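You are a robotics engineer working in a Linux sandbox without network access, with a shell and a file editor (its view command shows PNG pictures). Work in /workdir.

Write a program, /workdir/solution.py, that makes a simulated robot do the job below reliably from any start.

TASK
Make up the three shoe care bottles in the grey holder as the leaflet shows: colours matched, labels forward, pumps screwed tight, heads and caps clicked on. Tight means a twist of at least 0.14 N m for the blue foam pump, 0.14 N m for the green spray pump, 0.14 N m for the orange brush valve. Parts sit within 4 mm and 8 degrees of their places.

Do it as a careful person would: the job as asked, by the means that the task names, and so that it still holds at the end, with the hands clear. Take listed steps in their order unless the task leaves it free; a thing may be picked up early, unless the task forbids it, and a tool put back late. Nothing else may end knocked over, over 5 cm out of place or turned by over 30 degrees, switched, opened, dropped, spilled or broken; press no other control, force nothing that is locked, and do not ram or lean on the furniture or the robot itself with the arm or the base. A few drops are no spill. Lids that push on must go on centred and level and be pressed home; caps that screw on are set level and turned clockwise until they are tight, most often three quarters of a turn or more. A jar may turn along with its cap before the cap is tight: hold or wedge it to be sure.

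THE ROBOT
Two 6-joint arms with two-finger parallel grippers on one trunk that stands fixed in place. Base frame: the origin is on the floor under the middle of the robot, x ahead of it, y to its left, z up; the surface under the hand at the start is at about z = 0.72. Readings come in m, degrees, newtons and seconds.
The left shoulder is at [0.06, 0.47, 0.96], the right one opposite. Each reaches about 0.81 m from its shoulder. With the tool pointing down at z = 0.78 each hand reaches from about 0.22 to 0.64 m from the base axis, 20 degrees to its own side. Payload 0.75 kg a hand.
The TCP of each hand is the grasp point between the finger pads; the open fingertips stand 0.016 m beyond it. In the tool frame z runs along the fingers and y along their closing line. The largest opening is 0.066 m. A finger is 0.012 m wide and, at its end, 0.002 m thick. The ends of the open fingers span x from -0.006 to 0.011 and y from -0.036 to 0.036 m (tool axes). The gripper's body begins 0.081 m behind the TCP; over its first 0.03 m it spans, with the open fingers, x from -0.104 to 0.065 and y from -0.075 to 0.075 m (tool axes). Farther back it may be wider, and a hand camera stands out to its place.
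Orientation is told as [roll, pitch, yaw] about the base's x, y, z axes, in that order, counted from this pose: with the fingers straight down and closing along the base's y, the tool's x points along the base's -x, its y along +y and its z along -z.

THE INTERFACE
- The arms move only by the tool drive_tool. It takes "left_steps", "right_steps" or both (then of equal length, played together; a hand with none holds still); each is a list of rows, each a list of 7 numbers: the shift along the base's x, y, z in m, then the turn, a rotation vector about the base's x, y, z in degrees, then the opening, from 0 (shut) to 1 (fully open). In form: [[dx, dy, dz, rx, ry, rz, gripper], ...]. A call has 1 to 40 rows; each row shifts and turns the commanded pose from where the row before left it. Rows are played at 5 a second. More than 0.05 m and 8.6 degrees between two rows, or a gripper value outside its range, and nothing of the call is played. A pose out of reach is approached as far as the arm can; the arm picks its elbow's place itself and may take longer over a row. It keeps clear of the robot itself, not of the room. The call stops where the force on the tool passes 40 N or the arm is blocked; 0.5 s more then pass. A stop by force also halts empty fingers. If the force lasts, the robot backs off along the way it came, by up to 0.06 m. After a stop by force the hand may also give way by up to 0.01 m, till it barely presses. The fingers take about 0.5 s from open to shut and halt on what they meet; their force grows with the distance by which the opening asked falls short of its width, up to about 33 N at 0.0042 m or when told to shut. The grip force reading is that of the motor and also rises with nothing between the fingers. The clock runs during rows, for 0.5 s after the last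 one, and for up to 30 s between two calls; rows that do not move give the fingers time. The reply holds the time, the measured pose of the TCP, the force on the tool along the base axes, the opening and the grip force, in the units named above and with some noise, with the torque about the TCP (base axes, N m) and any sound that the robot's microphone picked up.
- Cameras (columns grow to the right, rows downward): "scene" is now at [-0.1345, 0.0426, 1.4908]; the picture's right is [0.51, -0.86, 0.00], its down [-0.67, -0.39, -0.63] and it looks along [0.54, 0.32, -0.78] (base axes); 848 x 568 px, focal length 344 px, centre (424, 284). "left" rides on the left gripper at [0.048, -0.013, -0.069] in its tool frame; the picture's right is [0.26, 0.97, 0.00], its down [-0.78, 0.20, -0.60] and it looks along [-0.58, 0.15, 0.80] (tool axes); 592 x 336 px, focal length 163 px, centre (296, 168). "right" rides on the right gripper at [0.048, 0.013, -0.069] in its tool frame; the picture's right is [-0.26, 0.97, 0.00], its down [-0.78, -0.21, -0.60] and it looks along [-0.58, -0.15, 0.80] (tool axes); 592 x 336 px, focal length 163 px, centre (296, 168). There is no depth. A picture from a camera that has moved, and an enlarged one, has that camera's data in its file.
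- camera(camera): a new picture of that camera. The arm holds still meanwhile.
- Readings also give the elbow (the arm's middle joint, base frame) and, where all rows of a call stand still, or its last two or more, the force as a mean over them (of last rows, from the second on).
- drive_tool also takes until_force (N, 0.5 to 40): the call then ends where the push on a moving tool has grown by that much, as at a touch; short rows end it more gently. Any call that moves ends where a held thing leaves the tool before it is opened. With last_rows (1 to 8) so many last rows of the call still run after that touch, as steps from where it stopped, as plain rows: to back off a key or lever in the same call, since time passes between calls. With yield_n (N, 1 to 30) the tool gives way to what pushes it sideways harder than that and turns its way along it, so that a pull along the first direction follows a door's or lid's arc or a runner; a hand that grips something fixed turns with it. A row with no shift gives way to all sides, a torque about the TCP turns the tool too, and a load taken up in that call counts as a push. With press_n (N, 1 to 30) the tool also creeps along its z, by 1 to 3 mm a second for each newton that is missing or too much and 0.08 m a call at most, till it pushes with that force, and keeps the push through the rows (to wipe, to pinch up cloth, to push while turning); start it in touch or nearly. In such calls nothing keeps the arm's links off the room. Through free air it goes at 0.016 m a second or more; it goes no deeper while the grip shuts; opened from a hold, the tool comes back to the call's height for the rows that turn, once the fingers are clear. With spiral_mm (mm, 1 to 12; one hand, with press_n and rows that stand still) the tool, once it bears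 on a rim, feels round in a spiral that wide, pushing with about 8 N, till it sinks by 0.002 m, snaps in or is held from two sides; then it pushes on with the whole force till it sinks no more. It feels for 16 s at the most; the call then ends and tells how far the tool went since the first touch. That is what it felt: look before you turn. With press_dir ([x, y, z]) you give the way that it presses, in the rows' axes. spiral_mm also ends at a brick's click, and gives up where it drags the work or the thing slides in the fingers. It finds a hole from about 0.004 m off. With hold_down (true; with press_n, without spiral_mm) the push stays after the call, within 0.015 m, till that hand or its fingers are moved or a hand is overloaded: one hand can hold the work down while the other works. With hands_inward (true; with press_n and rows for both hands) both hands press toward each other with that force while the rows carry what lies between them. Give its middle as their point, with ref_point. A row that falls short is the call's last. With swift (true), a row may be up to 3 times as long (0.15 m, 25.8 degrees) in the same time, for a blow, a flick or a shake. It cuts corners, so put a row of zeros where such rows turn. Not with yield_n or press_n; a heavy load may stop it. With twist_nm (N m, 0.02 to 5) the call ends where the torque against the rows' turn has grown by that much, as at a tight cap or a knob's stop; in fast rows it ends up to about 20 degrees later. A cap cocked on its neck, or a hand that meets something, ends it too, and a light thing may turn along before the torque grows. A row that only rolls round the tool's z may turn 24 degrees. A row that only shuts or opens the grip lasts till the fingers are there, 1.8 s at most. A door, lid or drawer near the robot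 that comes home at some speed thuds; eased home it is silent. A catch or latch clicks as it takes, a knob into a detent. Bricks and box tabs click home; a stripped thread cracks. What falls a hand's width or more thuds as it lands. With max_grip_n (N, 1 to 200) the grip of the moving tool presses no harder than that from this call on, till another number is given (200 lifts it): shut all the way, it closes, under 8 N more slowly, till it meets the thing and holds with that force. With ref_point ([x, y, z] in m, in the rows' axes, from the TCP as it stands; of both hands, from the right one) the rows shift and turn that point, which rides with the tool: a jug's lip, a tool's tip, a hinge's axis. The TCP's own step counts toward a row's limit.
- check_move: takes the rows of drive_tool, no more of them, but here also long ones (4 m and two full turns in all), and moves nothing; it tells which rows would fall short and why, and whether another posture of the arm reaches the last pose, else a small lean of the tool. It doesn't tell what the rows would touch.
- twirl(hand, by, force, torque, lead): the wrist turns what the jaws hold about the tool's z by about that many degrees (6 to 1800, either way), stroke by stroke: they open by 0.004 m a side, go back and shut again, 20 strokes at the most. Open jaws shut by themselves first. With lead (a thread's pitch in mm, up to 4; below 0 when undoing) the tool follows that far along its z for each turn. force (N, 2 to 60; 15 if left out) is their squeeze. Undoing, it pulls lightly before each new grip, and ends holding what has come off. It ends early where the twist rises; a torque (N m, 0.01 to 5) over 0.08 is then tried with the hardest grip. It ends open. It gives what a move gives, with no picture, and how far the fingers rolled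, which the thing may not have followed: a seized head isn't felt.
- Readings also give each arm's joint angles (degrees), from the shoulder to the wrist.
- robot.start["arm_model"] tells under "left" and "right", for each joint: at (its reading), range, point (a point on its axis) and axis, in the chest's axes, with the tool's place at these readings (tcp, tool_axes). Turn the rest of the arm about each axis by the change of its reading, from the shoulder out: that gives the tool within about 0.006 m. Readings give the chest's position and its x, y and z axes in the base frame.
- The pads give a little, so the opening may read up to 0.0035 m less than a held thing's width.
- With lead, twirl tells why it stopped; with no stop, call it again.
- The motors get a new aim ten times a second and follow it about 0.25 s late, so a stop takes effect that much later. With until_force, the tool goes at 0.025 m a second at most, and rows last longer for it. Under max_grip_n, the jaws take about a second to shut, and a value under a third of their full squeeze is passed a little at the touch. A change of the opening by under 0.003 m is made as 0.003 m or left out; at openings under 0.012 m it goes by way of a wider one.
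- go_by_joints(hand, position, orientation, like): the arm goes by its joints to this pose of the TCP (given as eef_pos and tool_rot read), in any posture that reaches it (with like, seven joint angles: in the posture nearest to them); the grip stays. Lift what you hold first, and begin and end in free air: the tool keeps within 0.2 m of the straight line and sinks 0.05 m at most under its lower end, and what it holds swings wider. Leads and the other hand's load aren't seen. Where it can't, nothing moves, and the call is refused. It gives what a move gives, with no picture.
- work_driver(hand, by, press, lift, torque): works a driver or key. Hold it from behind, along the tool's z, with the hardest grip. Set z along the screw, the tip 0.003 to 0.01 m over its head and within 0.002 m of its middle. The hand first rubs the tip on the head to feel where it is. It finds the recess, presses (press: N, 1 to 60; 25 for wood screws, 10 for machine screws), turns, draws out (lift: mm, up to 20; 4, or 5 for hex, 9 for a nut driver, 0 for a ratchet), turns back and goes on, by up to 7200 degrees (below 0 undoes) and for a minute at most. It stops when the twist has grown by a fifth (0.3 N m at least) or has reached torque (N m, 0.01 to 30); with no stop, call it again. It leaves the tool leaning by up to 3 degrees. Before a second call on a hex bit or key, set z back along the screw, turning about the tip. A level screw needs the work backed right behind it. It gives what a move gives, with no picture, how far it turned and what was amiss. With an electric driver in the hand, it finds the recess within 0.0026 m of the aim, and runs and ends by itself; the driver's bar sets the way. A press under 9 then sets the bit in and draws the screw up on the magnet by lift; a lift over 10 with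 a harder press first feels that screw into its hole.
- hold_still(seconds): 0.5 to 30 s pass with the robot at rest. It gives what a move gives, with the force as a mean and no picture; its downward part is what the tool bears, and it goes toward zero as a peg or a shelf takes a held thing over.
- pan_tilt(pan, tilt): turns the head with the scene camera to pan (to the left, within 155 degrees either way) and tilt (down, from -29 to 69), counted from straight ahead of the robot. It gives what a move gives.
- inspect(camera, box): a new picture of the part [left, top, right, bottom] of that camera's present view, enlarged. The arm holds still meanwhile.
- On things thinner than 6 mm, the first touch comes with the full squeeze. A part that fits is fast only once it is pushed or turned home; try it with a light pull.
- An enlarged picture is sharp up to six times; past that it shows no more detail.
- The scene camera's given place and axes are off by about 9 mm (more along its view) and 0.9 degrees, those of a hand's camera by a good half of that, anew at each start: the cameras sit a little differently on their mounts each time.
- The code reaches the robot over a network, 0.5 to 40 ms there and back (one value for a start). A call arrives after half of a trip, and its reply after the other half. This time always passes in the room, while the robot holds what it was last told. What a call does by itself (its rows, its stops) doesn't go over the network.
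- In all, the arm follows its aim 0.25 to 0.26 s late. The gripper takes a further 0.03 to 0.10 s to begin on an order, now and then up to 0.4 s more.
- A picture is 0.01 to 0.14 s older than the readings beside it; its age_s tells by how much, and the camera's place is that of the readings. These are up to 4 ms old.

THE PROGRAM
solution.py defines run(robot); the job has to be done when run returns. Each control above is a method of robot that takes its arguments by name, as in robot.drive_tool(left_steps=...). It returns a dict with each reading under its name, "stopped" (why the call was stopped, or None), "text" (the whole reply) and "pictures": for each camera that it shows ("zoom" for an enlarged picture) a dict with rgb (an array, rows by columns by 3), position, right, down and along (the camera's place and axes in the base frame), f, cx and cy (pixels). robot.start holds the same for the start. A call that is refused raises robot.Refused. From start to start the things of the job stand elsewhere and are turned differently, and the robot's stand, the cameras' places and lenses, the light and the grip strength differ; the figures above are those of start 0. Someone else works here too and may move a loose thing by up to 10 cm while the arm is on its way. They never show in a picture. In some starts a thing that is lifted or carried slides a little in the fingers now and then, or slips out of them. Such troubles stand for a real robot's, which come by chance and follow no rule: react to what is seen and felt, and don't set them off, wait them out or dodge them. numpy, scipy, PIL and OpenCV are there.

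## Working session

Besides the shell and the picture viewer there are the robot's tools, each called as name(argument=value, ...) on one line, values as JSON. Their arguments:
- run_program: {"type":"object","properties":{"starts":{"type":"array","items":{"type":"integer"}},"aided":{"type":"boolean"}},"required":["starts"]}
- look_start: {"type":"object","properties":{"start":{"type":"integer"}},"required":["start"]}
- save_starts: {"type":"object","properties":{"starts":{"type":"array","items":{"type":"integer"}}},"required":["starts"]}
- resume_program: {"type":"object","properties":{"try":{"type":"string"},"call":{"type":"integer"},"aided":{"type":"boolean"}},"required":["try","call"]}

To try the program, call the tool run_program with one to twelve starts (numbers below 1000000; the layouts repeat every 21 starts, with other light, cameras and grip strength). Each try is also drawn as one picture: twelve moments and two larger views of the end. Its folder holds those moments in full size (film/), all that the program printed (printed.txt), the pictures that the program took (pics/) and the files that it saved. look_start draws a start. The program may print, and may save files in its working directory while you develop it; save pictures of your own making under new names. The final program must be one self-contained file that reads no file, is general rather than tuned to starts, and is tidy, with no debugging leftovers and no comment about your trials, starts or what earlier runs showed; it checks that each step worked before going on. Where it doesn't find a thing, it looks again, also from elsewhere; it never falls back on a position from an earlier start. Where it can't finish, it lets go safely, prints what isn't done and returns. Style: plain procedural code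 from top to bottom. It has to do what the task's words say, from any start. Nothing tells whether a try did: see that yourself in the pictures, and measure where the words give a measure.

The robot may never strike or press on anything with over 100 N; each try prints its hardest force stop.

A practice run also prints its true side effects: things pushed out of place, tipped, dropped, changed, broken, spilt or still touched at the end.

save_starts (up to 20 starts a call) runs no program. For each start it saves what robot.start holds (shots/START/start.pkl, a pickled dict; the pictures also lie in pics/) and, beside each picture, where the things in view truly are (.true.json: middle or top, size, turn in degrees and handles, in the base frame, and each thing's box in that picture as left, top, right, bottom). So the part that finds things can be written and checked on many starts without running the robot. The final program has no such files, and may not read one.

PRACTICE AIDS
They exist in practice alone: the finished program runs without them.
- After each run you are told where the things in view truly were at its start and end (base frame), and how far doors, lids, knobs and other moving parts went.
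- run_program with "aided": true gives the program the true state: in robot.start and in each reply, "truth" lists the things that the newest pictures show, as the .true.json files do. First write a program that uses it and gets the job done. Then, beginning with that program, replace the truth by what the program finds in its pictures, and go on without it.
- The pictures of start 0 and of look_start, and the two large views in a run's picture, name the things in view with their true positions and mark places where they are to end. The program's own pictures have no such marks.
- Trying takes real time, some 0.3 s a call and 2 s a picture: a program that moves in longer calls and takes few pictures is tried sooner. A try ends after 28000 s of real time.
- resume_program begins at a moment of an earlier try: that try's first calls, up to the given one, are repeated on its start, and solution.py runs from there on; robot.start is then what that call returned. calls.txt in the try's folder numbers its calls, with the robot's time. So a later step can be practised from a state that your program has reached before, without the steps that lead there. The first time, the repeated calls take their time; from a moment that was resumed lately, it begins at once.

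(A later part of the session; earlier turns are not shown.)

View /workdir/v/a.png

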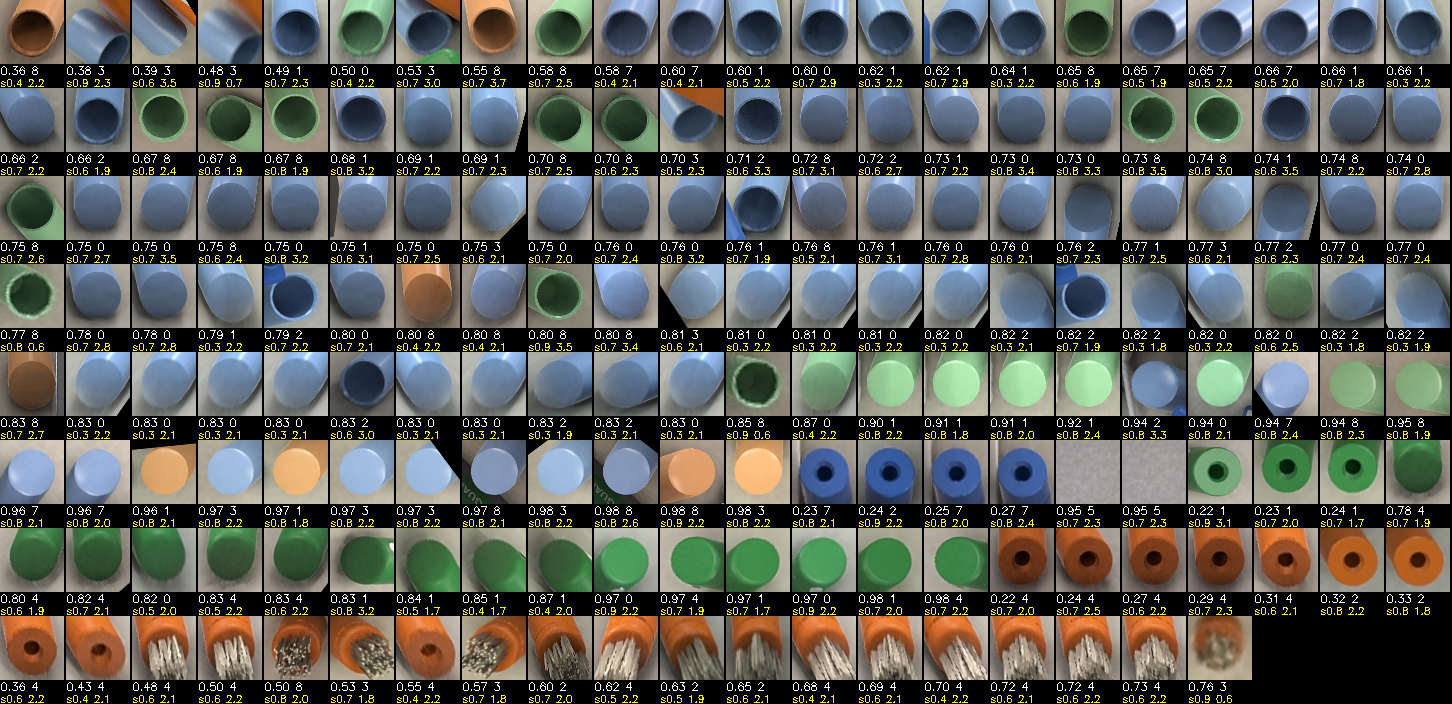

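```bash
cd /workdir && ls && wc -l src/*.py && cat build.py
```

```text
__pycache__
build.py
cal1.py
cal2.py
cal3.py
cal4.pkl
cal5.py
cal6.py
cal7.py
cal8.py
debug.py
dev.py
dimfit.py
e1.py
e2.py
e3.py
e_.py
ed.py
ends_ok.pkl
exp1.py
exp10.py
exp11.py
exp12.py
exp13.py
exp2.py
exp20.py
exp3.py
exp4.py
exp5.py
exp6.py
exp7.py
exp8.py
exp9.py
exph.py
fr1.py
fr2.py
fr3.py
fr4.py
h_handle_old.py
layouts.pkl
lg.sh
mock.py
mont.py
ortho.py
pics
plot.py
rss.py
runs
servo.pkl
servo2.pkl
shots
solution.py
src
src_v1
src_v2
src_v3
start0
summ.py
sv1.py
t1.py
t10.py
t11.py
t12.py
t13.py
t14.py
t15.py
t16.py
t17.py
t18.py
t19.py
t2.py
t20.py
t21.py
t22.py
t23.py
t24.py
t25.py
t26.py
t27.py
t28.py
t29.py
t3.py
t30.py
t31.py
t32.py
t33.py
t34.py
t35.py
t36.py
t37.py
t38.py
t4.py
t5.py
t6.py
t7.py
t8.py
t9.py
v
xlib.py
   105 src/a_base.py
   109 src/b_shapes.py
   287 src/c_vision.py
   256 src/d_arms.py
   347 src/e_look.py
   534 src/f_plan.py
   185 src/g_move.py
   413 src/h_handle.py
   115 src/i_job.py
  2351 total
import glob,sys,re
final='final' in sys.argv
src=''.join(open(f).read() for f in sorted(glob.glob('/workdir/src/*.py')))
if final:
    src=''.join(l for l in src.splitlines(True) if '#DBG' not in l)
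else:
    src+='\n\n'+open('/workdir/debug.py').read()
    for a in sys.argv[1:]: src+='\n\n'+open(a).read()
open('/workdir/solution.py','w').write(src); print(len(src.splitlines()),'lines')
```

```bash
cd /workdir && cat src/a_base.py src/b_shapes.py
```

```text
"""Makes up the three shoe care bottles in the grey holder, in the leaflet's order."""
import itertools

import cv2
import numpy as np
from scipy.spatial import ConvexHull
from scipy.spatial.transform import Rotation

MM = 0.001
DEG = np.pi / 180
UP = np.array([0.0, 0.0, 1.0])
TABLE_Z = 0.72
COLOURS = ("blue", "green", "orange")
KINDS = ("bottle", "pump", "head", "cap")


class Record:
    """A plain set of named fields."""

    def __init__(self, **fields):
        vars(self).update(fields)


class Trouble(Exception):
    """A step did not work."""


# ---------------------------------------------------------------- poses

def unit(v):
    return v / np.maximum(np.linalg.norm(v, axis=-1, keepdims=True), 1e-12)


def turn(vector):
    """Rotation matrix of a rotation vector."""
    return cv2.Rodrigues(np.asarray(vector, float))[0]


def turn_vector(matrix):
    return Rotation.from_matrix(matrix).as_rotvec()


def about(axis, angles):
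    """Rotation matrices about the x (0), y (1) or z (2) axis."""
    angles = np.asarray(angles, float)
    i, j = (axis + 1) % 3, (axis + 2) % 3
    matrix = np.zeros(angles.shape + (3, 3))
    matrix[..., axis, axis] = 1
    matrix[..., i, i] = matrix[..., j, j] = np.cos(angles)
    matrix[..., j, i] = np.sin(angles)
    matrix[..., i, j] = -np.sin(angles)
    return matrix


def frame(position=(0, 0, 0), axes=np.eye(3)):
    """A pose, or a stack of poses, as 4 x 4 matrices."""
    position, axes = np.asarray(position, float), np.asarray(axes, float)
    pose = np.zeros(np.broadcast_shapes(position.shape[:-1], axes.shape[:-2]) + (4, 4))
    pose[..., :3, :3], pose[..., :3, 3], pose[..., 3, 3] = axes, position, 1
    return pose


def inverse(pose):
    axes = np.swapaxes(pose[..., :3, :3], -1, -2)
    return frame(-(axes @ pose[..., :3, 3:])[..., 0], axes)


def carry(pose, points):
    """Points given in a pose's own axes, in the axes in which the pose is given."""
    points = np.asarray(points, float)
    if points.ndim == 1:
        return pose[..., :3, :3] @ points + pose[..., :3, 3]
    return points @ np.swapaxes(pose[..., :3, :3], -1, -2) + pose[..., None, :3, 3]


def motion(twist, pivot):
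    """The motion that turns about the pivot by twist[3:] and shifts it by twist[:3]."""
    axes = turn(twist[3:])
    return frame(pivot + twist[:3] - axes @ pivot, axes)


def twist_between(start, end):
    return np.r_[end[:3, 3] - start[:3, 3], turn_vector(end[:3, :3] @ start[:3, :3].T)]


def shifted(pose, shift):
    return frame(pose[..., :3, 3] + shift, pose[..., :3, :3])


def angle_between(a, b):
    return np.arccos(np.clip(np.sum(unit(a) * unit(b), axis=-1), -1, 1))


def swing(a, b):
    """The least rotation that takes direction a to direction b."""
    return turn(unit(np.cross(a, b) + [1e-9, 0, 0]) * angle_between(a, b))


def heading(direction):
    return np.arctan2(direction[..., 1], direction[..., 0])


def wrap(angle):
    return (angle + np.pi) % (2 * np.pi) - np.pi


# ---------------------------------------------------------------- shapes
# A shape is a few convex solids and flat marks. Its tone tells how each shows in a picture.
# Sizes are in mm; z runs up a part's axis, and labels face -x.

def ring(z, radius, count=40):
    angles = np.arange(count) * 2 * np.pi / count
    return np.c_[radius * np.cos(angles), radius * np.sin(angles), np.full(count, z)]


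def solid(points, tone=None, coarse=None):
    points = np.asarray(points, float) * MM
    hull = ConvexHull(points if coarse is None else np.asarray(coarse, float) * MM)
    middle = (points.max(0) + points.min(0)) / 2
    return Record(points=points, tone=tone, planes=np.unique(hull.equations.round(6), axis=0),
                  middle=middle, radius=np.linalg.norm(points - middle, axis=1).max())


def drum(z0, z1, radius, tone=None, bevel=0.4, radius0=None):
    """A cylinder or cone round the z axis, with its upper rim bevelled."""
    radius0 = radius0 or radius
    rings = [ring(z0, radius0), ring(z1 - bevel, radius), ring(z1, radius - bevel)]
    return solid(np.vstack(rings), tone, np.vstack([ring(z0, radius0, 16), ring(z1, radius, 16)]))


def block(low, high, tone=None):
    corners = np.array(list(itertools.product(*zip(low, high))), float)
    edges = [corners + (corners[::-1] - corners) * (np.arange(3) == axis) * part
             for axis in range(3) for part in (0, 0.2, 0.4)]
    return solid(np.vstack(edges), tone, corners)


def rounded_square(z, half, rounding, count=24):
    points = ring(z, rounding, count) @ about(2, np.pi / count)
    return points + np.sign(points) * (half - rounding, half - rounding, 0)


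def mark(points, normal, tone):
    return Record(points=np.asarray(points, float) * MM, normal=np.array(normal, float), tone=tone)


def panel(x, y0, y1, z0, z1, tone):
    return mark([(x, y0, z0), (x, y1, z0), (x, y1, z1), (x, y0, z1)], (-1, 0, 0), tone)


def square_mark(x, y, half_x, half_y, z, tone):
    return mark([(x + a * half_x, y + b * half_y, z) for a, b in ((1, 1), (1, -1), (-1, -1), (-1, 1))], UP, tone)


def shape_of(kind, colour=None):
    """The solids and marks of a thing. A pump's origin is in the mouth of its collar, the others' at their foot."""
    if kind == "bottle":
        rings = [rounded_square(z, half, 4.7) for z, half in ((0, 19.4), (1.5, 20.9), (85.6, 20.9), (87, 19.5))]
        coarse = [rounded_square(z, 21, 4, 8) for z in (0, 87)]
        return ([solid(np.vstack(rings), colour, np.vstack(coarse)), drum(87, 101.7, 11.7, colour, 1.0)],
                [mark(ring(101.7, 9.5), UP, "dark")])
    if kind == "pump":
        valve = np.vstack([ring(2, 6.4), ring(-14.3, 6.4), ring(-20.2, 3.0)])
        return [drum(0, 18.1, 17.6, colour, 0.8), drum(16, 26, 14, colour, 0.8), drum(24, 39.8, 3, "white"),
                solid(valve, "white", valve[::4]), drum(-64, -18, 2.2, "white")], []
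    if kind == "head":
        bristles = [drum(12.5, 22, 9)] if colour == "orange" else []
        return [drum(0, 12.5 if bristles else 17.9, 10.3, colour, 1.5)] + bristles, [mark(ring(0, 3.4), -UP, "dark")]
    if kind == "cap":
        return [drum(0, 40, 17.2, colour, 1.5)], [mark(ring(0, 14.8), -UP, "dark")]
    if kind == "holder":
        labels = [panel(-35.8, y - 31.3, y + 31.3, 10, 30.8, name) for name, y in zip(COLOURS, (75, 0, -75))]
        pockets = [square_mark(0, y, 21.65, 21.65, 37.5, "dark") for y in (75, 0, -75)]
        return [block((-35.8, -114.8, 0), (36, 114.8, 39), "dark"), block((-12, -135, 0), (12, 135, 7))], labels + pockets
    holes = [mark(ring(74, 7.3) + (x, 0, 0), UP, "dark") for x in (-68, 0, 68)]
    return ([block((-100, -22, 0), (100, 22, 74.8)), block((-100, -30, 0), (100, 30, 3))],
            holes + [square_mark(0, 0, 100, 22, 74.8, "light")])


def thing(kind, colour=None, pose=None, solids=None):
    solids, marks = shape_of(kind, colour) if solids is None else (solids, [])
    return Record(kind=kind, colour=colour, name=f"{colour} {kind}" if colour else kind,
                  solids=solids, marks=marks, pose=pose, fitted=False)


def corners(centre, half):
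    return centre + np.array(list(itertools.product((-1, 1), repeat=3))) * half


def swollen(points, margin, tone=None):
    points = np.vstack([corners(point, margin) for point in np.asarray(points, float)])
    return solid(points[ConvexHull(points).vertices], tone)


def finger_shape(width, margin=0.0):
    """Both fingers in the tool's axes: the tapered ends, which can be fitted, and the rest."""
    sections = [(16.5, -1.75, 8.2, 1.5), (-19.5, -14.7, 15, 18.1), (-33, -20.5, 21, 24.5), (-45, -26, 28, 27), (-70, -20, 20, 27)]
    solids = []
    for side in (-1, 1):
        points = [(x, side * (width / MM / 2 + y), z) for z, low, high, outer in sections
                  for x in (low, high) for y in (0.1 * (16 - z), outer)]
        solids += [swollen(points[:8], margin, None if margin else "dark"), swollen(points[4:], margin)]
    return solids


def hand_shape(side, width, margin=0.0):
    """The fingers, their rail, the motor, the two cameras and the wrist, in the tool's axes."""
    rail = np.vstack([corners((0, 0, -83), (20, 76, 13)), corners((0, 0, -93), (30, 35, 4))])
    motor = np.vstack([corners((-13, 0, -113), (26, 23, 18)), corners((-32, 0, -90), (7, 15, 8))])
    far_camera = [(x, y, z) for x, z in ((-103, -94), (-111, -117), (-74, -134), (-39, -130), (-39, -112)) for y in (-22, 22)]
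    near_camera = np.vstack([corners((53.5, -14.5 * side, -79.5), half) for half in ((11, 9, 4), (5, 10, 11))]
                            + [corners((22, -10 * side, -83), (2, 5, 4))])
    wrist = np.vstack([ring(z, radius, 8) for z, radius in ((-131, 25), (-180, 39), (-235, 39))])
    return finger_shape(width, margin) + [swollen(points, margin) for points in (rail, motor, far_camera, near_camera, wrist)]
```

```bash
cd /workdir && cat src/c_vision.py
```

```text
# ---------------------------------------------------------------- pictures and fitting

TONES = COLOURS + ("dark", "light", "white")
LEAST_STEP = np.array([0.07, 0.07, 0.07, 0.10, 0.08, 0.08])


def tone_maps(rgb):
    """For each tone, how strongly each pixel shows it, with the colour cast taken out."""
    image = cv2.GaussianBlur(rgb.astype(np.float32) / 255, (0, 0), 0.7)
    sample = image[::4, ::4].reshape(-1, 3)
    top, low = sample.max(1), sample.min(1)
    greys = sample[(top > 0.25) & (top < 0.97) & (top - low < 0.25 * top)]
    if len(greys) > 200:
        cast = np.median(greys / greys.mean(1, keepdims=True), axis=0) / (1.025, 1.01, 0.965)
        image = image / cast.astype(np.float32)
    red, green, blue = cv2.split(image)
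    top = cv2.GaussianBlur(np.maximum(np.maximum(red, green), blue), (0, 0), 5) + 0.06
    least = np.minimum(np.minimum(red, green), blue)
    light = (red + green + blue) / 3 / top
    maps = [np.minimum(blue - green, 0.67 * (blue - red)) / top,
            np.minimum(green - red, green - blue) / top,
            np.minimum(red - green, 2 * (green - blue) + 0.3 * (red - green)) / top]
    return [np.maximum(m, 0) for m in maps] + [-light, light, least / top]


def lens_of(picture):
    """A picture's camera, with its pose as read: x to the right, y down, z along the view."""
    u, _, vt = np.linalg.svd(np.c_[picture["right"], picture["down"], picture["along"]])
    return Record(pose=frame(picture["position"], u @ vt), f=picture["f"], screens=[],
                  centre=np.array([picture["cx"], picture["cy"]]) - 0.5, size=np.array(np.shape(picture["rgb"])[1::-1]))


def make_view(picture):
    view = lens_of(picture)
    view.maps = tone_maps(np.asarray(picture["rgb"]))
    view.brightness = np.max(picture["rgb"], axis=2)
    view.rgb = np.asarray(picture["rgb"])  #DBG
    return view


def project(view, points):
    local = carry(inverse(view.pose), points)
    depth = local[..., 2]
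    return view.centre + view.f * local[..., :2] / np.maximum(depth, 1e-3)[..., None], depth


def rays(view, pixels):
    """Directions through the pixels, one unit long along the view."""
    flat = (np.asarray(pixels, float) - view.centre) / view.f
    return np.concatenate([flat, np.ones(flat.shape[:-1] + (1,))], -1) @ view.pose[:3, :3].T


def on_level(view, pixels, z):
    ray = rays(view, pixels)
    return view.pose[:3, 3] + ray * ((z - view.pose[2, 3]) / np.minimum(ray[..., 2], -1e-6))[..., None]


def in_picture(view, pixels, border=2):
    return np.all((pixels >= border) & (pixels < view.size - border), axis=-1)


def read_map(image, pixels):
    flat = pixels.reshape(-1, 2).astype(np.float32)
    padded = np.zeros((-(-len(flat) // 1024) * 1024 or 1024, 2), np.float32)
    padded[:len(flat)] = flat
    values = cv2.remap(image, padded.reshape(-1, 1024, 2), None, cv2.INTER_LINEAR, borderMode=cv2.BORDER_REPLICATE)
    return values.ravel()[:len(flat)].reshape(pixels.shape[:-1])


def ray_depths(origin, directions, body, piece):
    """Where each ray enters a solid; infinity if it misses."""
    into = inverse(body.pose)
    start, local = carry(into, origin), directions @ into[:3, :3].T
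    depths = np.full(len(local), np.inf)
    offset = piece.middle - start
    near = np.flatnonzero(np.sum(np.cross(unit(local), offset) ** 2, axis=1) < piece.radius ** 2)
    if len(near):
        rate = local[near] @ piece.planes[:, :3].T
        cross = -(piece.planes[:, :3] @ start + piece.planes[:, 3]) / np.where(rate == 0, 1e-12, rate)
        enter = np.where(rate < 0, cross, -np.inf).max(1)
        leave = np.where(rate >= 0, cross, np.inf).min(1)
        hit = (enter < leave) & (leave > 0)
        depths[near[hit]] = enter[hit]
    return depths


def outline(view, points, count):
    """Samples round the outline of a convex set of points: places, pixels, outward normals."""
    pixels, depth = project(view, points)
    keep = depth > 0.012
    points, pixels, depth = points[keep], pixels[keep], depth[keep]
    if len(points) < 3 or np.any(pixels.max(0) < 0) or np.any(pixels.min(0) > view.size):
        return None
    a = cv2.convexHull(pixels.astype(np.float32), returnPoints=False).ravel()
    b = np.roll(a, -1)
    sides = pixels[b] - pixels[a]
    lengths = np.linalg.norm(sides, axis=1) + 1e-9
    ends = np.cumsum(lengths)
    step = np.clip(ends[-1] / count, 2.0, 12.0)
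    along = np.arange(step / 2, ends[-1], step)
    k = np.searchsorted(ends, along)
    part = 1 - (ends[k] - along) / lengths[k]
    a, b = a[k], b[k]
    share = part * depth[a] / (part * depth[a] + (1 - part) * depth[b])
    places = points[a] + share[:, None] * (points[b] - points[a])
    normals = sides[k][:, ::-1] * (1, -1) / lengths[k, None]
    spots = pixels[a] + part[:, None] * sides[k]
    keep = in_picture(view, spots, 4)
    return (places[keep], spots[keep], normals[keep]) if keep.any() else None


def visible_edges(view, bodies, others):
    """The bodies' edges that should show in the view, given everything that can hide them."""
    eye = view.pose[:3, 3]
    found, pieces = [], []
    for index, body in enumerate(bodies):
        facing = [m for m in body.marks
                  if unit(carry(inverse(body.pose), eye) - m.points.mean(0)) @ m.normal > 0.2]
        for piece in [s for s in body.solids if s.tone] + facing:
            samples = outline(view, carry(body.pose, piece.points), 70)
            if samples is not None:
                tags = (index, TONES.index(piece.tone), len(pieces), hasattr(piece, "normal"))
                found.append(np.c_[samples[0], samples[1], samples[2], np.tile(tags, (len(samples[0]), 1))])
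                pieces.append(piece)
    table = np.vstack(found) if found else np.zeros((0, 11))
    owner, tone, source, flat = table[:, 7:].T.astype(int)
    pixels, normals = table[:, 3:5], table[:, 5:7]
    depth = np.tile(project(view, table[:, :3])[1], 2)
    probes = rays(view, np.vstack([pixels + 2.5 * normals, pixels - 1.5 * normals]))
    hidden = np.zeros(len(probes), bool)
    behind, behind_tone = np.full(len(probes), np.inf), np.full(len(probes), -1)
    numbers = {piece: k for k, piece in enumerate(pieces)}
    for body in bodies + [b for b in others + view.screens if b not in bodies]:
        own_mark = np.tile((flat == 1) & np.array([b is body for b in bodies])[owner], 2)
        for piece in body.solids:
            hits = ray_depths(eye, probes, body, piece)
            hits[(np.tile(source, 2) == numbers.get(piece, -1)) | own_mark] = np.inf
            hidden |= hits < depth - 0.3 * MM
            nearer = hits < behind
            behind[nearer], behind_tone[nearer] = hits[nearer], TONES.index(piece.tone) if piece.tone else -1
    count = len(table)
    keep = ~hidden[:count] & ~hidden[count:] & (behind_tone[:count] != tone)
    visible_edges.pieces = [pieces[k] for k in source[keep]]  #DBG
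    return Record(places=table[keep, :3], normals=normals[keep], owner=owner[keep], tone=tone[keep])


def edge_steps(view, tone, inner, outer):
    """How well the pairs of pixels look like the two sides of an edge of each tone, from 0 up."""
    steps = np.zeros(inner.shape[:-1], np.float32)
    for k in np.unique(tone):
        inside, outside = read_map(view.maps[k], inner[tone == k]), read_map(view.maps[k], outer[tone == k])
        step = (inside - outside) / LEAST_STEP[k]
        steps[tone == k] = step * (outside < 0.8 * inside) if k < len(COLOURS) else step
    return np.maximum(steps, 0)


def match_edges(view, pixels, normals, tone, reach):
    """For each expected edge, how far along its normal the picture shows it (nan: not at all)."""
    reach = np.maximum(reach, 2.5)[:, None]
    offsets = np.linspace(-1, 1, 33) * reach
    gap = np.maximum(1.25, reach / 10)
    line = pixels[:, None] + offsets[..., None] * normals[:, None]
    across, along = (gap * normals)[:, None], (normals[:, ::-1] * (1, -1))[:, None]
    steps = sum(edge_steps(view, tone, line - across + s * along, line + across + s * along) for s in (-0.7, 0.7)) / 2
    before, here, after = steps[:, :-2], steps[:, 1:-1], steps[:, 2:]
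    peaks = (here >= before) & (here > after) & (here > 0.5) & in_picture(view, line[:, 1:-1])
    merit = peaks * np.minimum(here, 3) ** 0.7 * np.exp(-(offsets[:, 1:-1] / reach) ** 2)
    rows, best = np.arange(len(pixels)), merit.argmax(1)
    a, b, c = before[rows, best], here[rows, best], after[rows, best]
    found = offsets[rows, best + 1] + (a - c) / np.minimum(a - 2 * b + c, -1e-6) * reach[:, 0] / 32
    return np.where(merit[rows, best] > 0, found, np.nan)


def likely(shift_mm, turn_deg, axes=np.eye(3)):
    """The covariance of a motion, from how far along and about each axis it is likely to go."""
    both = np.kron(np.eye(2), axes)
    sigma = np.r_[np.broadcast_to(shift_mm, 3) * MM, np.broadcast_to(turn_deg, 3) * DEG] + 1e-6
    return both * sigma ** 2 @ both.T


def mover(members, pivot, spread):
    """Views or bodies that may move as one."""
    return Record(members=members, pivot=np.array(pivot, float), twist=np.zeros(6), spread=spread)


def edge_residuals(view, bodies, others, reach_mm):
    edges = visible_edges(view, bodies, others)
    edges.pixels, edges.depth = project(view, edges.places)
    edges.scale = view.f * MM / np.maximum(edges.depth, 0.05)
    edges.miss = match_edges(view, edges.pixels, edges.normals, edges.tone, reach_mm * edges.scale)
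    return edges


def fit(views, bodies, others, movers, reaches):
    """Moves the movers till the bodies' edges lie on those in the views.

    Each mover is left with its twist and the covariance that remains. Returns, per body, how many
    edge samples should show and how many do.
    """
    starts = {member: member.pose for mv in movers for member in mv.members}
    prior = np.zeros((6 * len(movers),) * 2)
    for k, mv in enumerate(movers):
        prior[6 * k:6 * k + 6, 6 * k:6 * k + 6] = np.linalg.inv(mv.spread)
    twist, normal = np.ravel([mv.twist for mv in movers]), prior

    def apply_twists():
        for member, pose in starts.items():
            member.pose = pose
        for k, mv in enumerate(movers):
            mv.twist = twist[6 * k:6 * k + 6]
            for member in mv.members:
                member.pose = motion(mv.twist, mv.pivot) @ member.pose

    apply_twists()
    for reach in reaches:
        rows, misses, noise, gate = [], [], [], []
        for view in views:
            edges = edge_residuals(view, bodies, others, reach)
            seen = ~np.isnan(edges.miss)
            flat = np.sum(edges.normals * (edges.pixels - view.centre), axis=1) / view.f
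            pull = np.c_[edges.normals, -flat] @ view.pose[:3, :3].T * (view.f / edges.depth)[:, None]
            jacobian = np.zeros((len(pull), len(prior)))
            for k, mv in enumerate(movers):
                moves = np.array([body in mv.members for body in bodies], float)[edges.owner]
                moves -= view in mv.members
                lever = edges.places - mv.pivot - mv.twist[:3]
                jacobian[:, 6 * k:6 * k + 6] = np.c_[pull, np.cross(lever, pull)] * moves[:, None]
            rows.append(jacobian[seen])
            misses.append(edges.miss[seen])
            noise.append((np.hypot(1.0, 0.5 * edges.scale) * np.where(edges.tone < 3, 1, 1.6))[seen])
            gate.append(np.maximum(0.7, 0.3 * reach * edges.scale)[seen])
        rows, misses, noise, gate = map(np.concatenate, (rows, misses, noise, gate))
        step = np.zeros(len(prior))
        for widen in (3, 2, 1.4, 1, 1):
            weight = 1 / (1 + ((misses - rows @ step) / (gate * widen)) ** 2) ** 2 / np.maximum(noise, gate) ** 2
            normal = prior + rows.T * weight @ rows
            step = np.linalg.solve(normal, rows.T * weight @ misses - prior @ twist)
        twist += step
        apply_twists()
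    expected, agreed = np.zeros(len(bodies)), np.zeros(len(bodies))
    for view in views:
        edges = edge_residuals(view, bodies, others, 1.5)
        good = np.abs(np.nan_to_num(edges.miss, nan=99)) < np.maximum(1.25, 0.8 * edges.scale)
        expected += np.bincount(edges.owner, minlength=len(bodies))
        agreed += np.bincount(edges.owner[good], minlength=len(bodies))
    for k, mv in enumerate(movers):
        mv.remains = np.linalg.inv(normal)[6 * k:6 * k + 6, 6 * k:6 * k + 6]
    return Record(expected=expected, agreed=agreed, share=agreed / np.maximum(expected, 1))


def motion_scores(view, edges, motions, blur):
    """Scores each of the motions by how well the moved edges lie on the picture's, within a blur in pixels."""
    if not len(edges.places):
        return np.zeros(len(motions))
    pick = slice(None, None, len(edges.places) // 250 + 1)
    pixels = project(view, carry(motions, edges.places[pick]))[0].swapaxes(0, 1)
    across = blur * edges.normals[pick, None]
    steps = edge_steps(view, edges.tone[pick], pixels - across, pixels + across)
    return np.mean(np.minimum(steps, np.where(edges.tone[pick] < 3, 3, 2)[:, None]) * in_picture(view, pixels), axis=0)


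def search(views, bodies, others, spread, pivot, reach_mm):
    """The motion, within a spread, that best lays the bodies on the pictures."""
    draws, twist = np.random.default_rng(0).normal(size=(2000, 6)) @ np.linalg.cholesky(spread).T, np.zeros(6)
    sights = [(view, visible_edges(view, bodies, others)) for view in views]
    for scale, share in ((1.3, 1), (0.45, 0.7), (0.15, 0.4)):
        twists, scores = twist + scale * draws, np.zeros(len(draws))
        axes = Rotation.from_rotvec(twists[:, 3:]).as_matrix()
        motions = frame(pivot + twists[:, :3] - axes @ pivot, axes)
        for view, edges in sights:
            if len(edges.places):
                blur = share * reach_mm * MM * view.f / np.median(project(view, edges.places)[1])
                scores += len(edges.places) * motion_scores(view, edges, motions, max(blur, 1.5))
        twist = twists[scores.argmax()] if scores.any() else twist
    return twist


def clear_sight(view, points, bodies):
    """Which of the points the camera sees, with none of the bodies in the way."""
    pixels, depth = project(view, points)
    seen = in_picture(view, pixels, 4) & (depth > 0.03)
    eye = view.pose[:3, 3]
    for body in bodies + view.screens:
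        for piece in body.solids:
            seen[seen] = ray_depths(eye, points[seen] - eye, body, piece) > 0.995
    return seen
```

```bash
cd /workdir && cat src/d_arms.py
```

```text
# ---------------------------------------------------------------- the arms
# Joint angles are waist, shoulder, elbow, forearm roll, wrist pitch and wrist roll. "Read" poses
# are those that the motors report; "true" ones have the calibration applied.

UPPER_ARM, FOREARM, HAND_LENGTH, ELBOW_BEND = np.hypot(0.3, 0.06), 0.3, 0.2, np.arctan2(0.06, 0.3)
WRIST_TO_TOOL = np.array([[0, 0, 1.0], [0, 1, 0], [-1, 0, 0]])
JOINT_LOW = np.array([-110, -90, 36, -160, 14, -165]) * DEG
JOINT_HIGH = np.array([110, 66, 165, 160, 120, 165]) * DEG
STIFFNESS = np.array([43, 265, 227, 10, 37, 10.0])
SAG = np.array([0, 0.177, 0.17, 0.72, 0.47, 0]) * DEG
FRICTION = np.array([0.24, 0.15, 0.33, 0.083, 0.11, 0.22]) * DEG
LOAD_FRICTION = np.array([0, 0.085, 0, 0.08, 0, 0]) * DEG
JERK = np.array([0.08, 0.12, 0.17, 0.13, 0.2, 0.15]) * DEG
FULL_OPENING = 0.066
THIN = 5 * MM
FELL_SHORT = "the arm fell short"

# The calibration: joint zeros, joint flex per N m, the arm's base, the camera's mount, a local rest.
ZEROS, FLEX, BASE, MOUNT, LOCAL = (slice(k, k + 6) for k in range(0, 30, 6))
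BASE_PIVOT = np.array([0.45, 0, TABLE_Z])
CALIBRATION_SIGMA = np.r_[np.full(6, 2.0 * DEG), np.array([0, 0.15, 0.6, 0.6, 0.8, 0]) * DEG,
                          np.array([14, 14, 3]) * MM, np.array([0.15, 0.15, 1.2]) * DEG,
                          np.full(3, 6 * MM), np.full(3, 0.45 * DEG), np.full(3, 1.0 * MM), np.full(3, 0.25 * DEG)]


def read_tool(reply, name):
    roll, pitch, yaw = np.array(reply[name + "_tool_rot"]) * DEG
    return frame(reply[name + "_eef_pos"], about(2, yaw) @ about(1, pitch) @ about(0, roll) @ np.diag([-1.0, 1, -1]))


def make_arm(start, name, side):
    lens = lens_of(start["pictures"][name])
    arm = Record(name=name, side=side, shoulder=np.array([0.06, 0.47 * side, 0.96]), lens=lens,
                 mount=inverse(read_tool(start, name)) @ lens.pose, looked_from=np.zeros(6),
                 state=np.zeros(30), spread=np.diag(CALIBRATION_SIGMA ** 2 + 1e-14),
                 opening=FULL_OPENING, load=None, in_hand=None, grip_width=0.0)
    arm.q = joints_for(arm, read_tool(start, name))
    lose_aim(arm)
    return arm


def other_arm(cell, arm):
    return cell.arms[arm is cell.arms[0]]


def links(arm, q):
    """The tool's read pose, with each joint's place and axis, at joint angles q."""
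    waist = about(2, q[..., 0])
    elbow = arm.shoulder + (waist @ about(1, q[..., 1] + ELBOW_BEND))[..., 2] * UPPER_ARM
    forearm = waist @ about(1, q[..., 1] + q[..., 2] - np.pi / 2)
    wrist = elbow + forearm[..., 0] * FOREARM
    rolled = forearm @ about(0, q[..., 3])
    hand = rolled @ about(1, q[..., 4])
    shoulder = arm.shoulder + 0 * elbow
    return Record(tool=frame(wrist + hand[..., 0] * HAND_LENGTH, hand @ about(0, q[..., 5]) @ WRIST_TO_TOOL),
                  places=np.stack([shoulder, shoulder, elbow, wrist, wrist, wrist], -2),
                  axes=np.stack([waist[..., 2], waist[..., 1], waist[..., 1], forearm[..., 0], rolled[..., 1], hand[..., 0]], -2))


def joints_for(arm, tool):
    """The joint angles that give a read pose; the elbow is straight where that is out of reach."""
    wrist = tool[..., :3, 3] - tool[..., :3, 2] * HAND_LENGTH - arm.shoulder
    cosine = (np.sum(wrist ** 2, -1) - UPPER_ARM ** 2 - FOREARM ** 2) / (2 * UPPER_ARM * FOREARM)
    bend = np.arccos(np.clip(cosine, -1, 1))
    lean = (np.arctan2(np.hypot(wrist[..., 0], wrist[..., 1]), wrist[..., 2])
            - np.arctan2(FOREARM * np.sin(bend), UPPER_ARM + FOREARM * np.cos(bend)))
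    forearm = about(2, heading(wrist)) @ about(1, lean + bend - np.pi / 2)
    rest = np.swapaxes(forearm, -1, -2) @ tool[..., :3, :3] @ WRIST_TO_TOOL.T
    return np.stack([heading(wrist), lean - ELBOW_BEND, bend + ELBOW_BEND,
                     np.arctan2(rest[..., 1, 0], -rest[..., 2, 0]), np.arccos(np.clip(rest[..., 0, 0], -1, 1)),
                     np.arctan2(rest[..., 0, 1], rest[..., 0, 2])], -1)


def joint_room(q):
    return np.minimum(q - JOINT_LOW, JOINT_HIGH - q).min(-1)


def joint_loads(chain, point, force):
    """The torques on the joints from a force at a point of the hand."""
    return np.sum(np.cross(point[..., None, :] - chain.places, np.asarray(force)[..., None, :]) * chain.axes, -1)


def weight_loads(arm, q):
    chain = links(arm, q)
    shoulder, elbow, wrist = (chain.places[..., k, :] for k in (0, 2, 3))
    loads = joint_loads(chain, carry(chain.tool, (-0.012, 0, -0.115)), -7.4 * UP)
    loads += joint_loads(chain, (elbow + wrist) / 2, -7.4 * UP) * (np.arange(6) < 3)
    loads += joint_loads(chain, (shoulder + elbow) / 2, -7.8 * UP) * (np.arange(6) < 2)
    if arm.load is not None and arm.load.kind == "bottle":
        loads += joint_loads(chain, chain.tool[..., :3, 3], -1.2 * UP)
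    return loads


def true_tool(arm, q, state=None):
    state = arm.state if state is None else state
    tool = links(arm, q + state[ZEROS] + state[FLEX] * weight_loads(arm, q)).tool
    tool = motion(state[BASE], BASE_PIVOT) @ tool
    return frame(tool[..., :3, 3] + state[LOCAL][:3], turn(state[LOCAL][3:]) @ tool[..., :3, :3])


def true_mount(arm, state=None):
    return motion((arm.state if state is None else state)[MOUNT], arm.mount[:3, 3]) @ arm.mount


def joints_to_reach(arm, tool):
    """The joint readings at which the tool truly has these poses."""
    tool = frame(tool[..., :3, 3] - arm.state[LOCAL][:3], turn(-arm.state[LOCAL][3:]) @ tool[..., :3, :3])
    q = joints_for(arm, inverse(motion(arm.state[BASE], BASE_PIVOT)) @ tool) - arm.state[ZEROS]
    return q - arm.state[FLEX] * weight_loads(arm, q - arm.state[FLEX] * weight_loads(arm, q))


def tool_pose(position, towards=0.0, lean=0.0, roll=0.0):
    """The tool pointing down, leant out towards a heading and rolled about its own axis."""
    return frame(position, about(2, towards) @ about(1, -np.asarray(lean)) @ np.diag([-1.0, 1, -1]) @ about(2, roll))


def take_readings(cell, reply):
    for arm in cell.arms:
        arm.q = joints_for(arm, read_tool(reply, arm.name))
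        arm.width = reply[arm.name + "_width"]
        arm.force, arm.torque = np.array(reply[arm.name + "_ft_force"]), np.array(reply[arm.name + "_wrist_torque"])
        place_hand(arm)
    cell.reply = reply
    cell.snapped |= "snap" in str(reply.get("heard"))


def place_hand(arm):
    arm.tool = true_tool(arm, arm.q)
    if arm.load is not None:
        arm.load.pose = arm.tool @ arm.in_hand


def dead_band(arm, q):
    """The aim that would hold the joints at q without friction, and how far friction lets it stray."""
    loads = weight_loads(arm, q)
    return q - SAG * loads, FRICTION + LOAD_FRICTION * np.abs(loads)


def play(cell, arm, aims, openings=None, **options):
    """Sends joint aims to the arm as rows. Returns why it was stopped, if it was."""
    poses = links(arm, np.vstack([arm.aim, aims])).tool
    openings = np.broadcast_to(arm.opening if openings is None else openings, len(aims))
    rows, reached = [], []
    for start, end, aim, opening in zip(poses, poses[1:], aims, openings):
        twist = twist_between(start, end)
        count = int(max(np.linalg.norm(twist[:3]) / 0.048, np.linalg.norm(twist[3:]) / (8.4 * DEG))) + 1
        rows += [[*map(float, np.r_[twist[:3], twist[3:] / DEG] / count), float(np.clip(opening / FULL_OPENING, 0, 1))]] * count
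        reached += [aim] * count
    arm.aim, arm.opening = aims[-1], openings[-1]
    for first in range(0, len(rows), 40):
        take_readings(cell, cell.robot.drive_tool(**{arm.name + "_steps": rows[first:first + 40]}, **options))
        trace(cell, arm, "play", len(rows), options)  #DBG
        astray = np.abs(arm.q - reached[first:first + 40][-1])[:3].max() > 9 * DEG
        stopped = cell.reply["stopped"] or (FELL_SHORT if astray or "out of reach" in cell.reply["text"] else None)
        if stopped:
            lose_aim(arm)
        check_loads(cell)
        if stopped:
            return stopped
    return None


def check_loads(cell):
    for arm in cell.arms:
        if arm.load is not None and arm.grip_width > THIN and arm.width < 0.3 * arm.grip_width:
            part, arm.load = arm.load, None
            part.pose, cell.upset = None, True
            raise Trouble(f"the {part.name} slipped out of the fingers")


def lose_aim(arm):
    """At the start and after a stop, the aim is only known to be near the arm."""
    arm.aim, arm.aim_spread = dead_band(arm, arm.q)[0], likely(3, 0.6)


def led_aims(arm, path):
    """Aims that take the joints along a path, leading each by its friction; and the last lead."""
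    behind, ways = arm.q, []
    for q in path:
        behind = np.clip(behind, q - 0.03 * DEG, q + 0.03 * DEG)
        ways.append((q - behind) / (0.03 * DEG))
    middle, band = dead_band(arm, path)
    return middle + band * ways, (band * ways)[-1]


def follow(cell, arm, path, free=True, **options):
    """Takes the joints along a path, and then the aim to the middle of the friction's band, where they do not creep.

    In free air, the joints that moved tell by where they stop where the aim truly is.
    """
    start, path = arm.q, np.atleast_2d(path)
    aims, lead = led_aims(arm, path)
    stopped = play(cell, arm, np.vstack([aims, aims[-1], aims[-1], aims[-1] - lead]), **options)
    log('      err', ((arm.q - path[-1]) / DEG).round(2), 'way', np.sign(lead), tw(twist_between(links(arm, path[-1]).tool, links(arm, arm.q).tool))[:3])  #DBG
    arm.aim_spread = arm.aim_spread + likely(0.2, 0.02)
    band = dead_band(arm, path[-1])[1]
    ways = np.where(np.abs(path - start).max(0) > 2 * DEG, np.trunc(1.01 * lead / band), np.trunc((arm.q - start) / (0.2 * DEG)).clip(-1, 1))
    if free and not stopped and ways.any():
        correct_aim(arm, arm.q + ways * band - lead - path[-1], ways != 0)
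    return stopped


def correct_aim(arm, misses, telling):
    """Takes the misses of some joints into the aim, whose error is a shift along the base's axes and a turn about the tool's."""
    chain = links(arm, arm.q)
    rates = np.linalg.inv(np.c_[np.cross(chain.axes, chain.tool[:3, 3] - chain.places), chain.axes @ chain.tool[:3, :3]].T)
    seen, misses, noise = rates[telling], misses[telling], np.diag(JERK[telling] ** 2)
    expected = seen @ arm.aim_spread @ seen.T
    oddness = misses @ np.linalg.solve(expected + noise, misses) / len(misses)
    gain = arm.aim_spread @ seen.T @ np.linalg.inv(expected + noise * max(1, oddness / 2))
    arm.aim, arm.aim_spread = arm.aim + rates @ gain @ misses, arm.aim_spread - gain @ seen @ arm.aim_spread


def eased(count):
    """Fractions of a way that start and end slowly."""
    rate = np.minimum(np.minimum(np.arange(1, count + 1), 0.8 * np.arange(count, 0, -1) - 0.4), 3)
    return np.cumsum(rate) / rate.sum()


def line(start, end, step=0.01):
    """Poses along the straight way between two poses, about a step apart."""
    twist = twist_between(start, end)
    count = int(max(np.linalg.norm(twist[:3]) / step, np.linalg.norm(twist[3:]) / (5 * DEG))) + 2
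    return np.array([motion(twist * part, start[:3, 3]) @ start for part in eased(count)])


def settle(cell, arm, goal, point, within, height_weight=0.7, tries=10):
    """Corrects the tool till a point that rides with it is about where the goal puts it. Returns whether it is.

    Each joint moves in small jerks, so a correction uses only those that it needs.
    """
    weights = np.array([1, 1, height_weight, 0.02, 0.02, 0.02])
    for tried in itertools.count():
        chain, place = links(arm, arm.q), carry(arm.tool, point)
        miss = np.r_[carry(goal, point) - place, twist_between(arm.tool, goal)[3:]] * weights
        there = np.linalg.norm(miss) < within * (1 + 0.12 * tried)
        if there or tried == tries:
            log("    settled", there, tried, round(np.linalg.norm(miss) / MM, 1))  #DBG
            return there
        rates = (np.c_[np.cross(chain.axes, carry(chain.tool, point) - chain.places), chain.axes] * weights).T
        options = []
        for used in list(itertools.product((0, 1), repeat=6))[1:]:
            step = np.linalg.solve((rates * used).T @ (rates * used) + 1e-4 * np.eye(6), (rates * used).T @ miss)
            options.append((np.sum((miss - rates @ step) ** 2) + 0.5 * np.sum((rates * JERK * used) ** 2) + 2e-3 * step @ step, step))
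        if follow(cell, arm, arm.q + min(options, key=lambda option: option[0])[1]):
            return False


def move_straight(cell, arm, goal, step=0.01, **options):
    return follow(cell, arm, joints_to_reach(arm, line(arm.tool, goal, step)), **options)


def set_opening(cell, arm, opening, **options):
    play(cell, arm, np.tile(arm.aim, (4, 1)), opening, **options)
```

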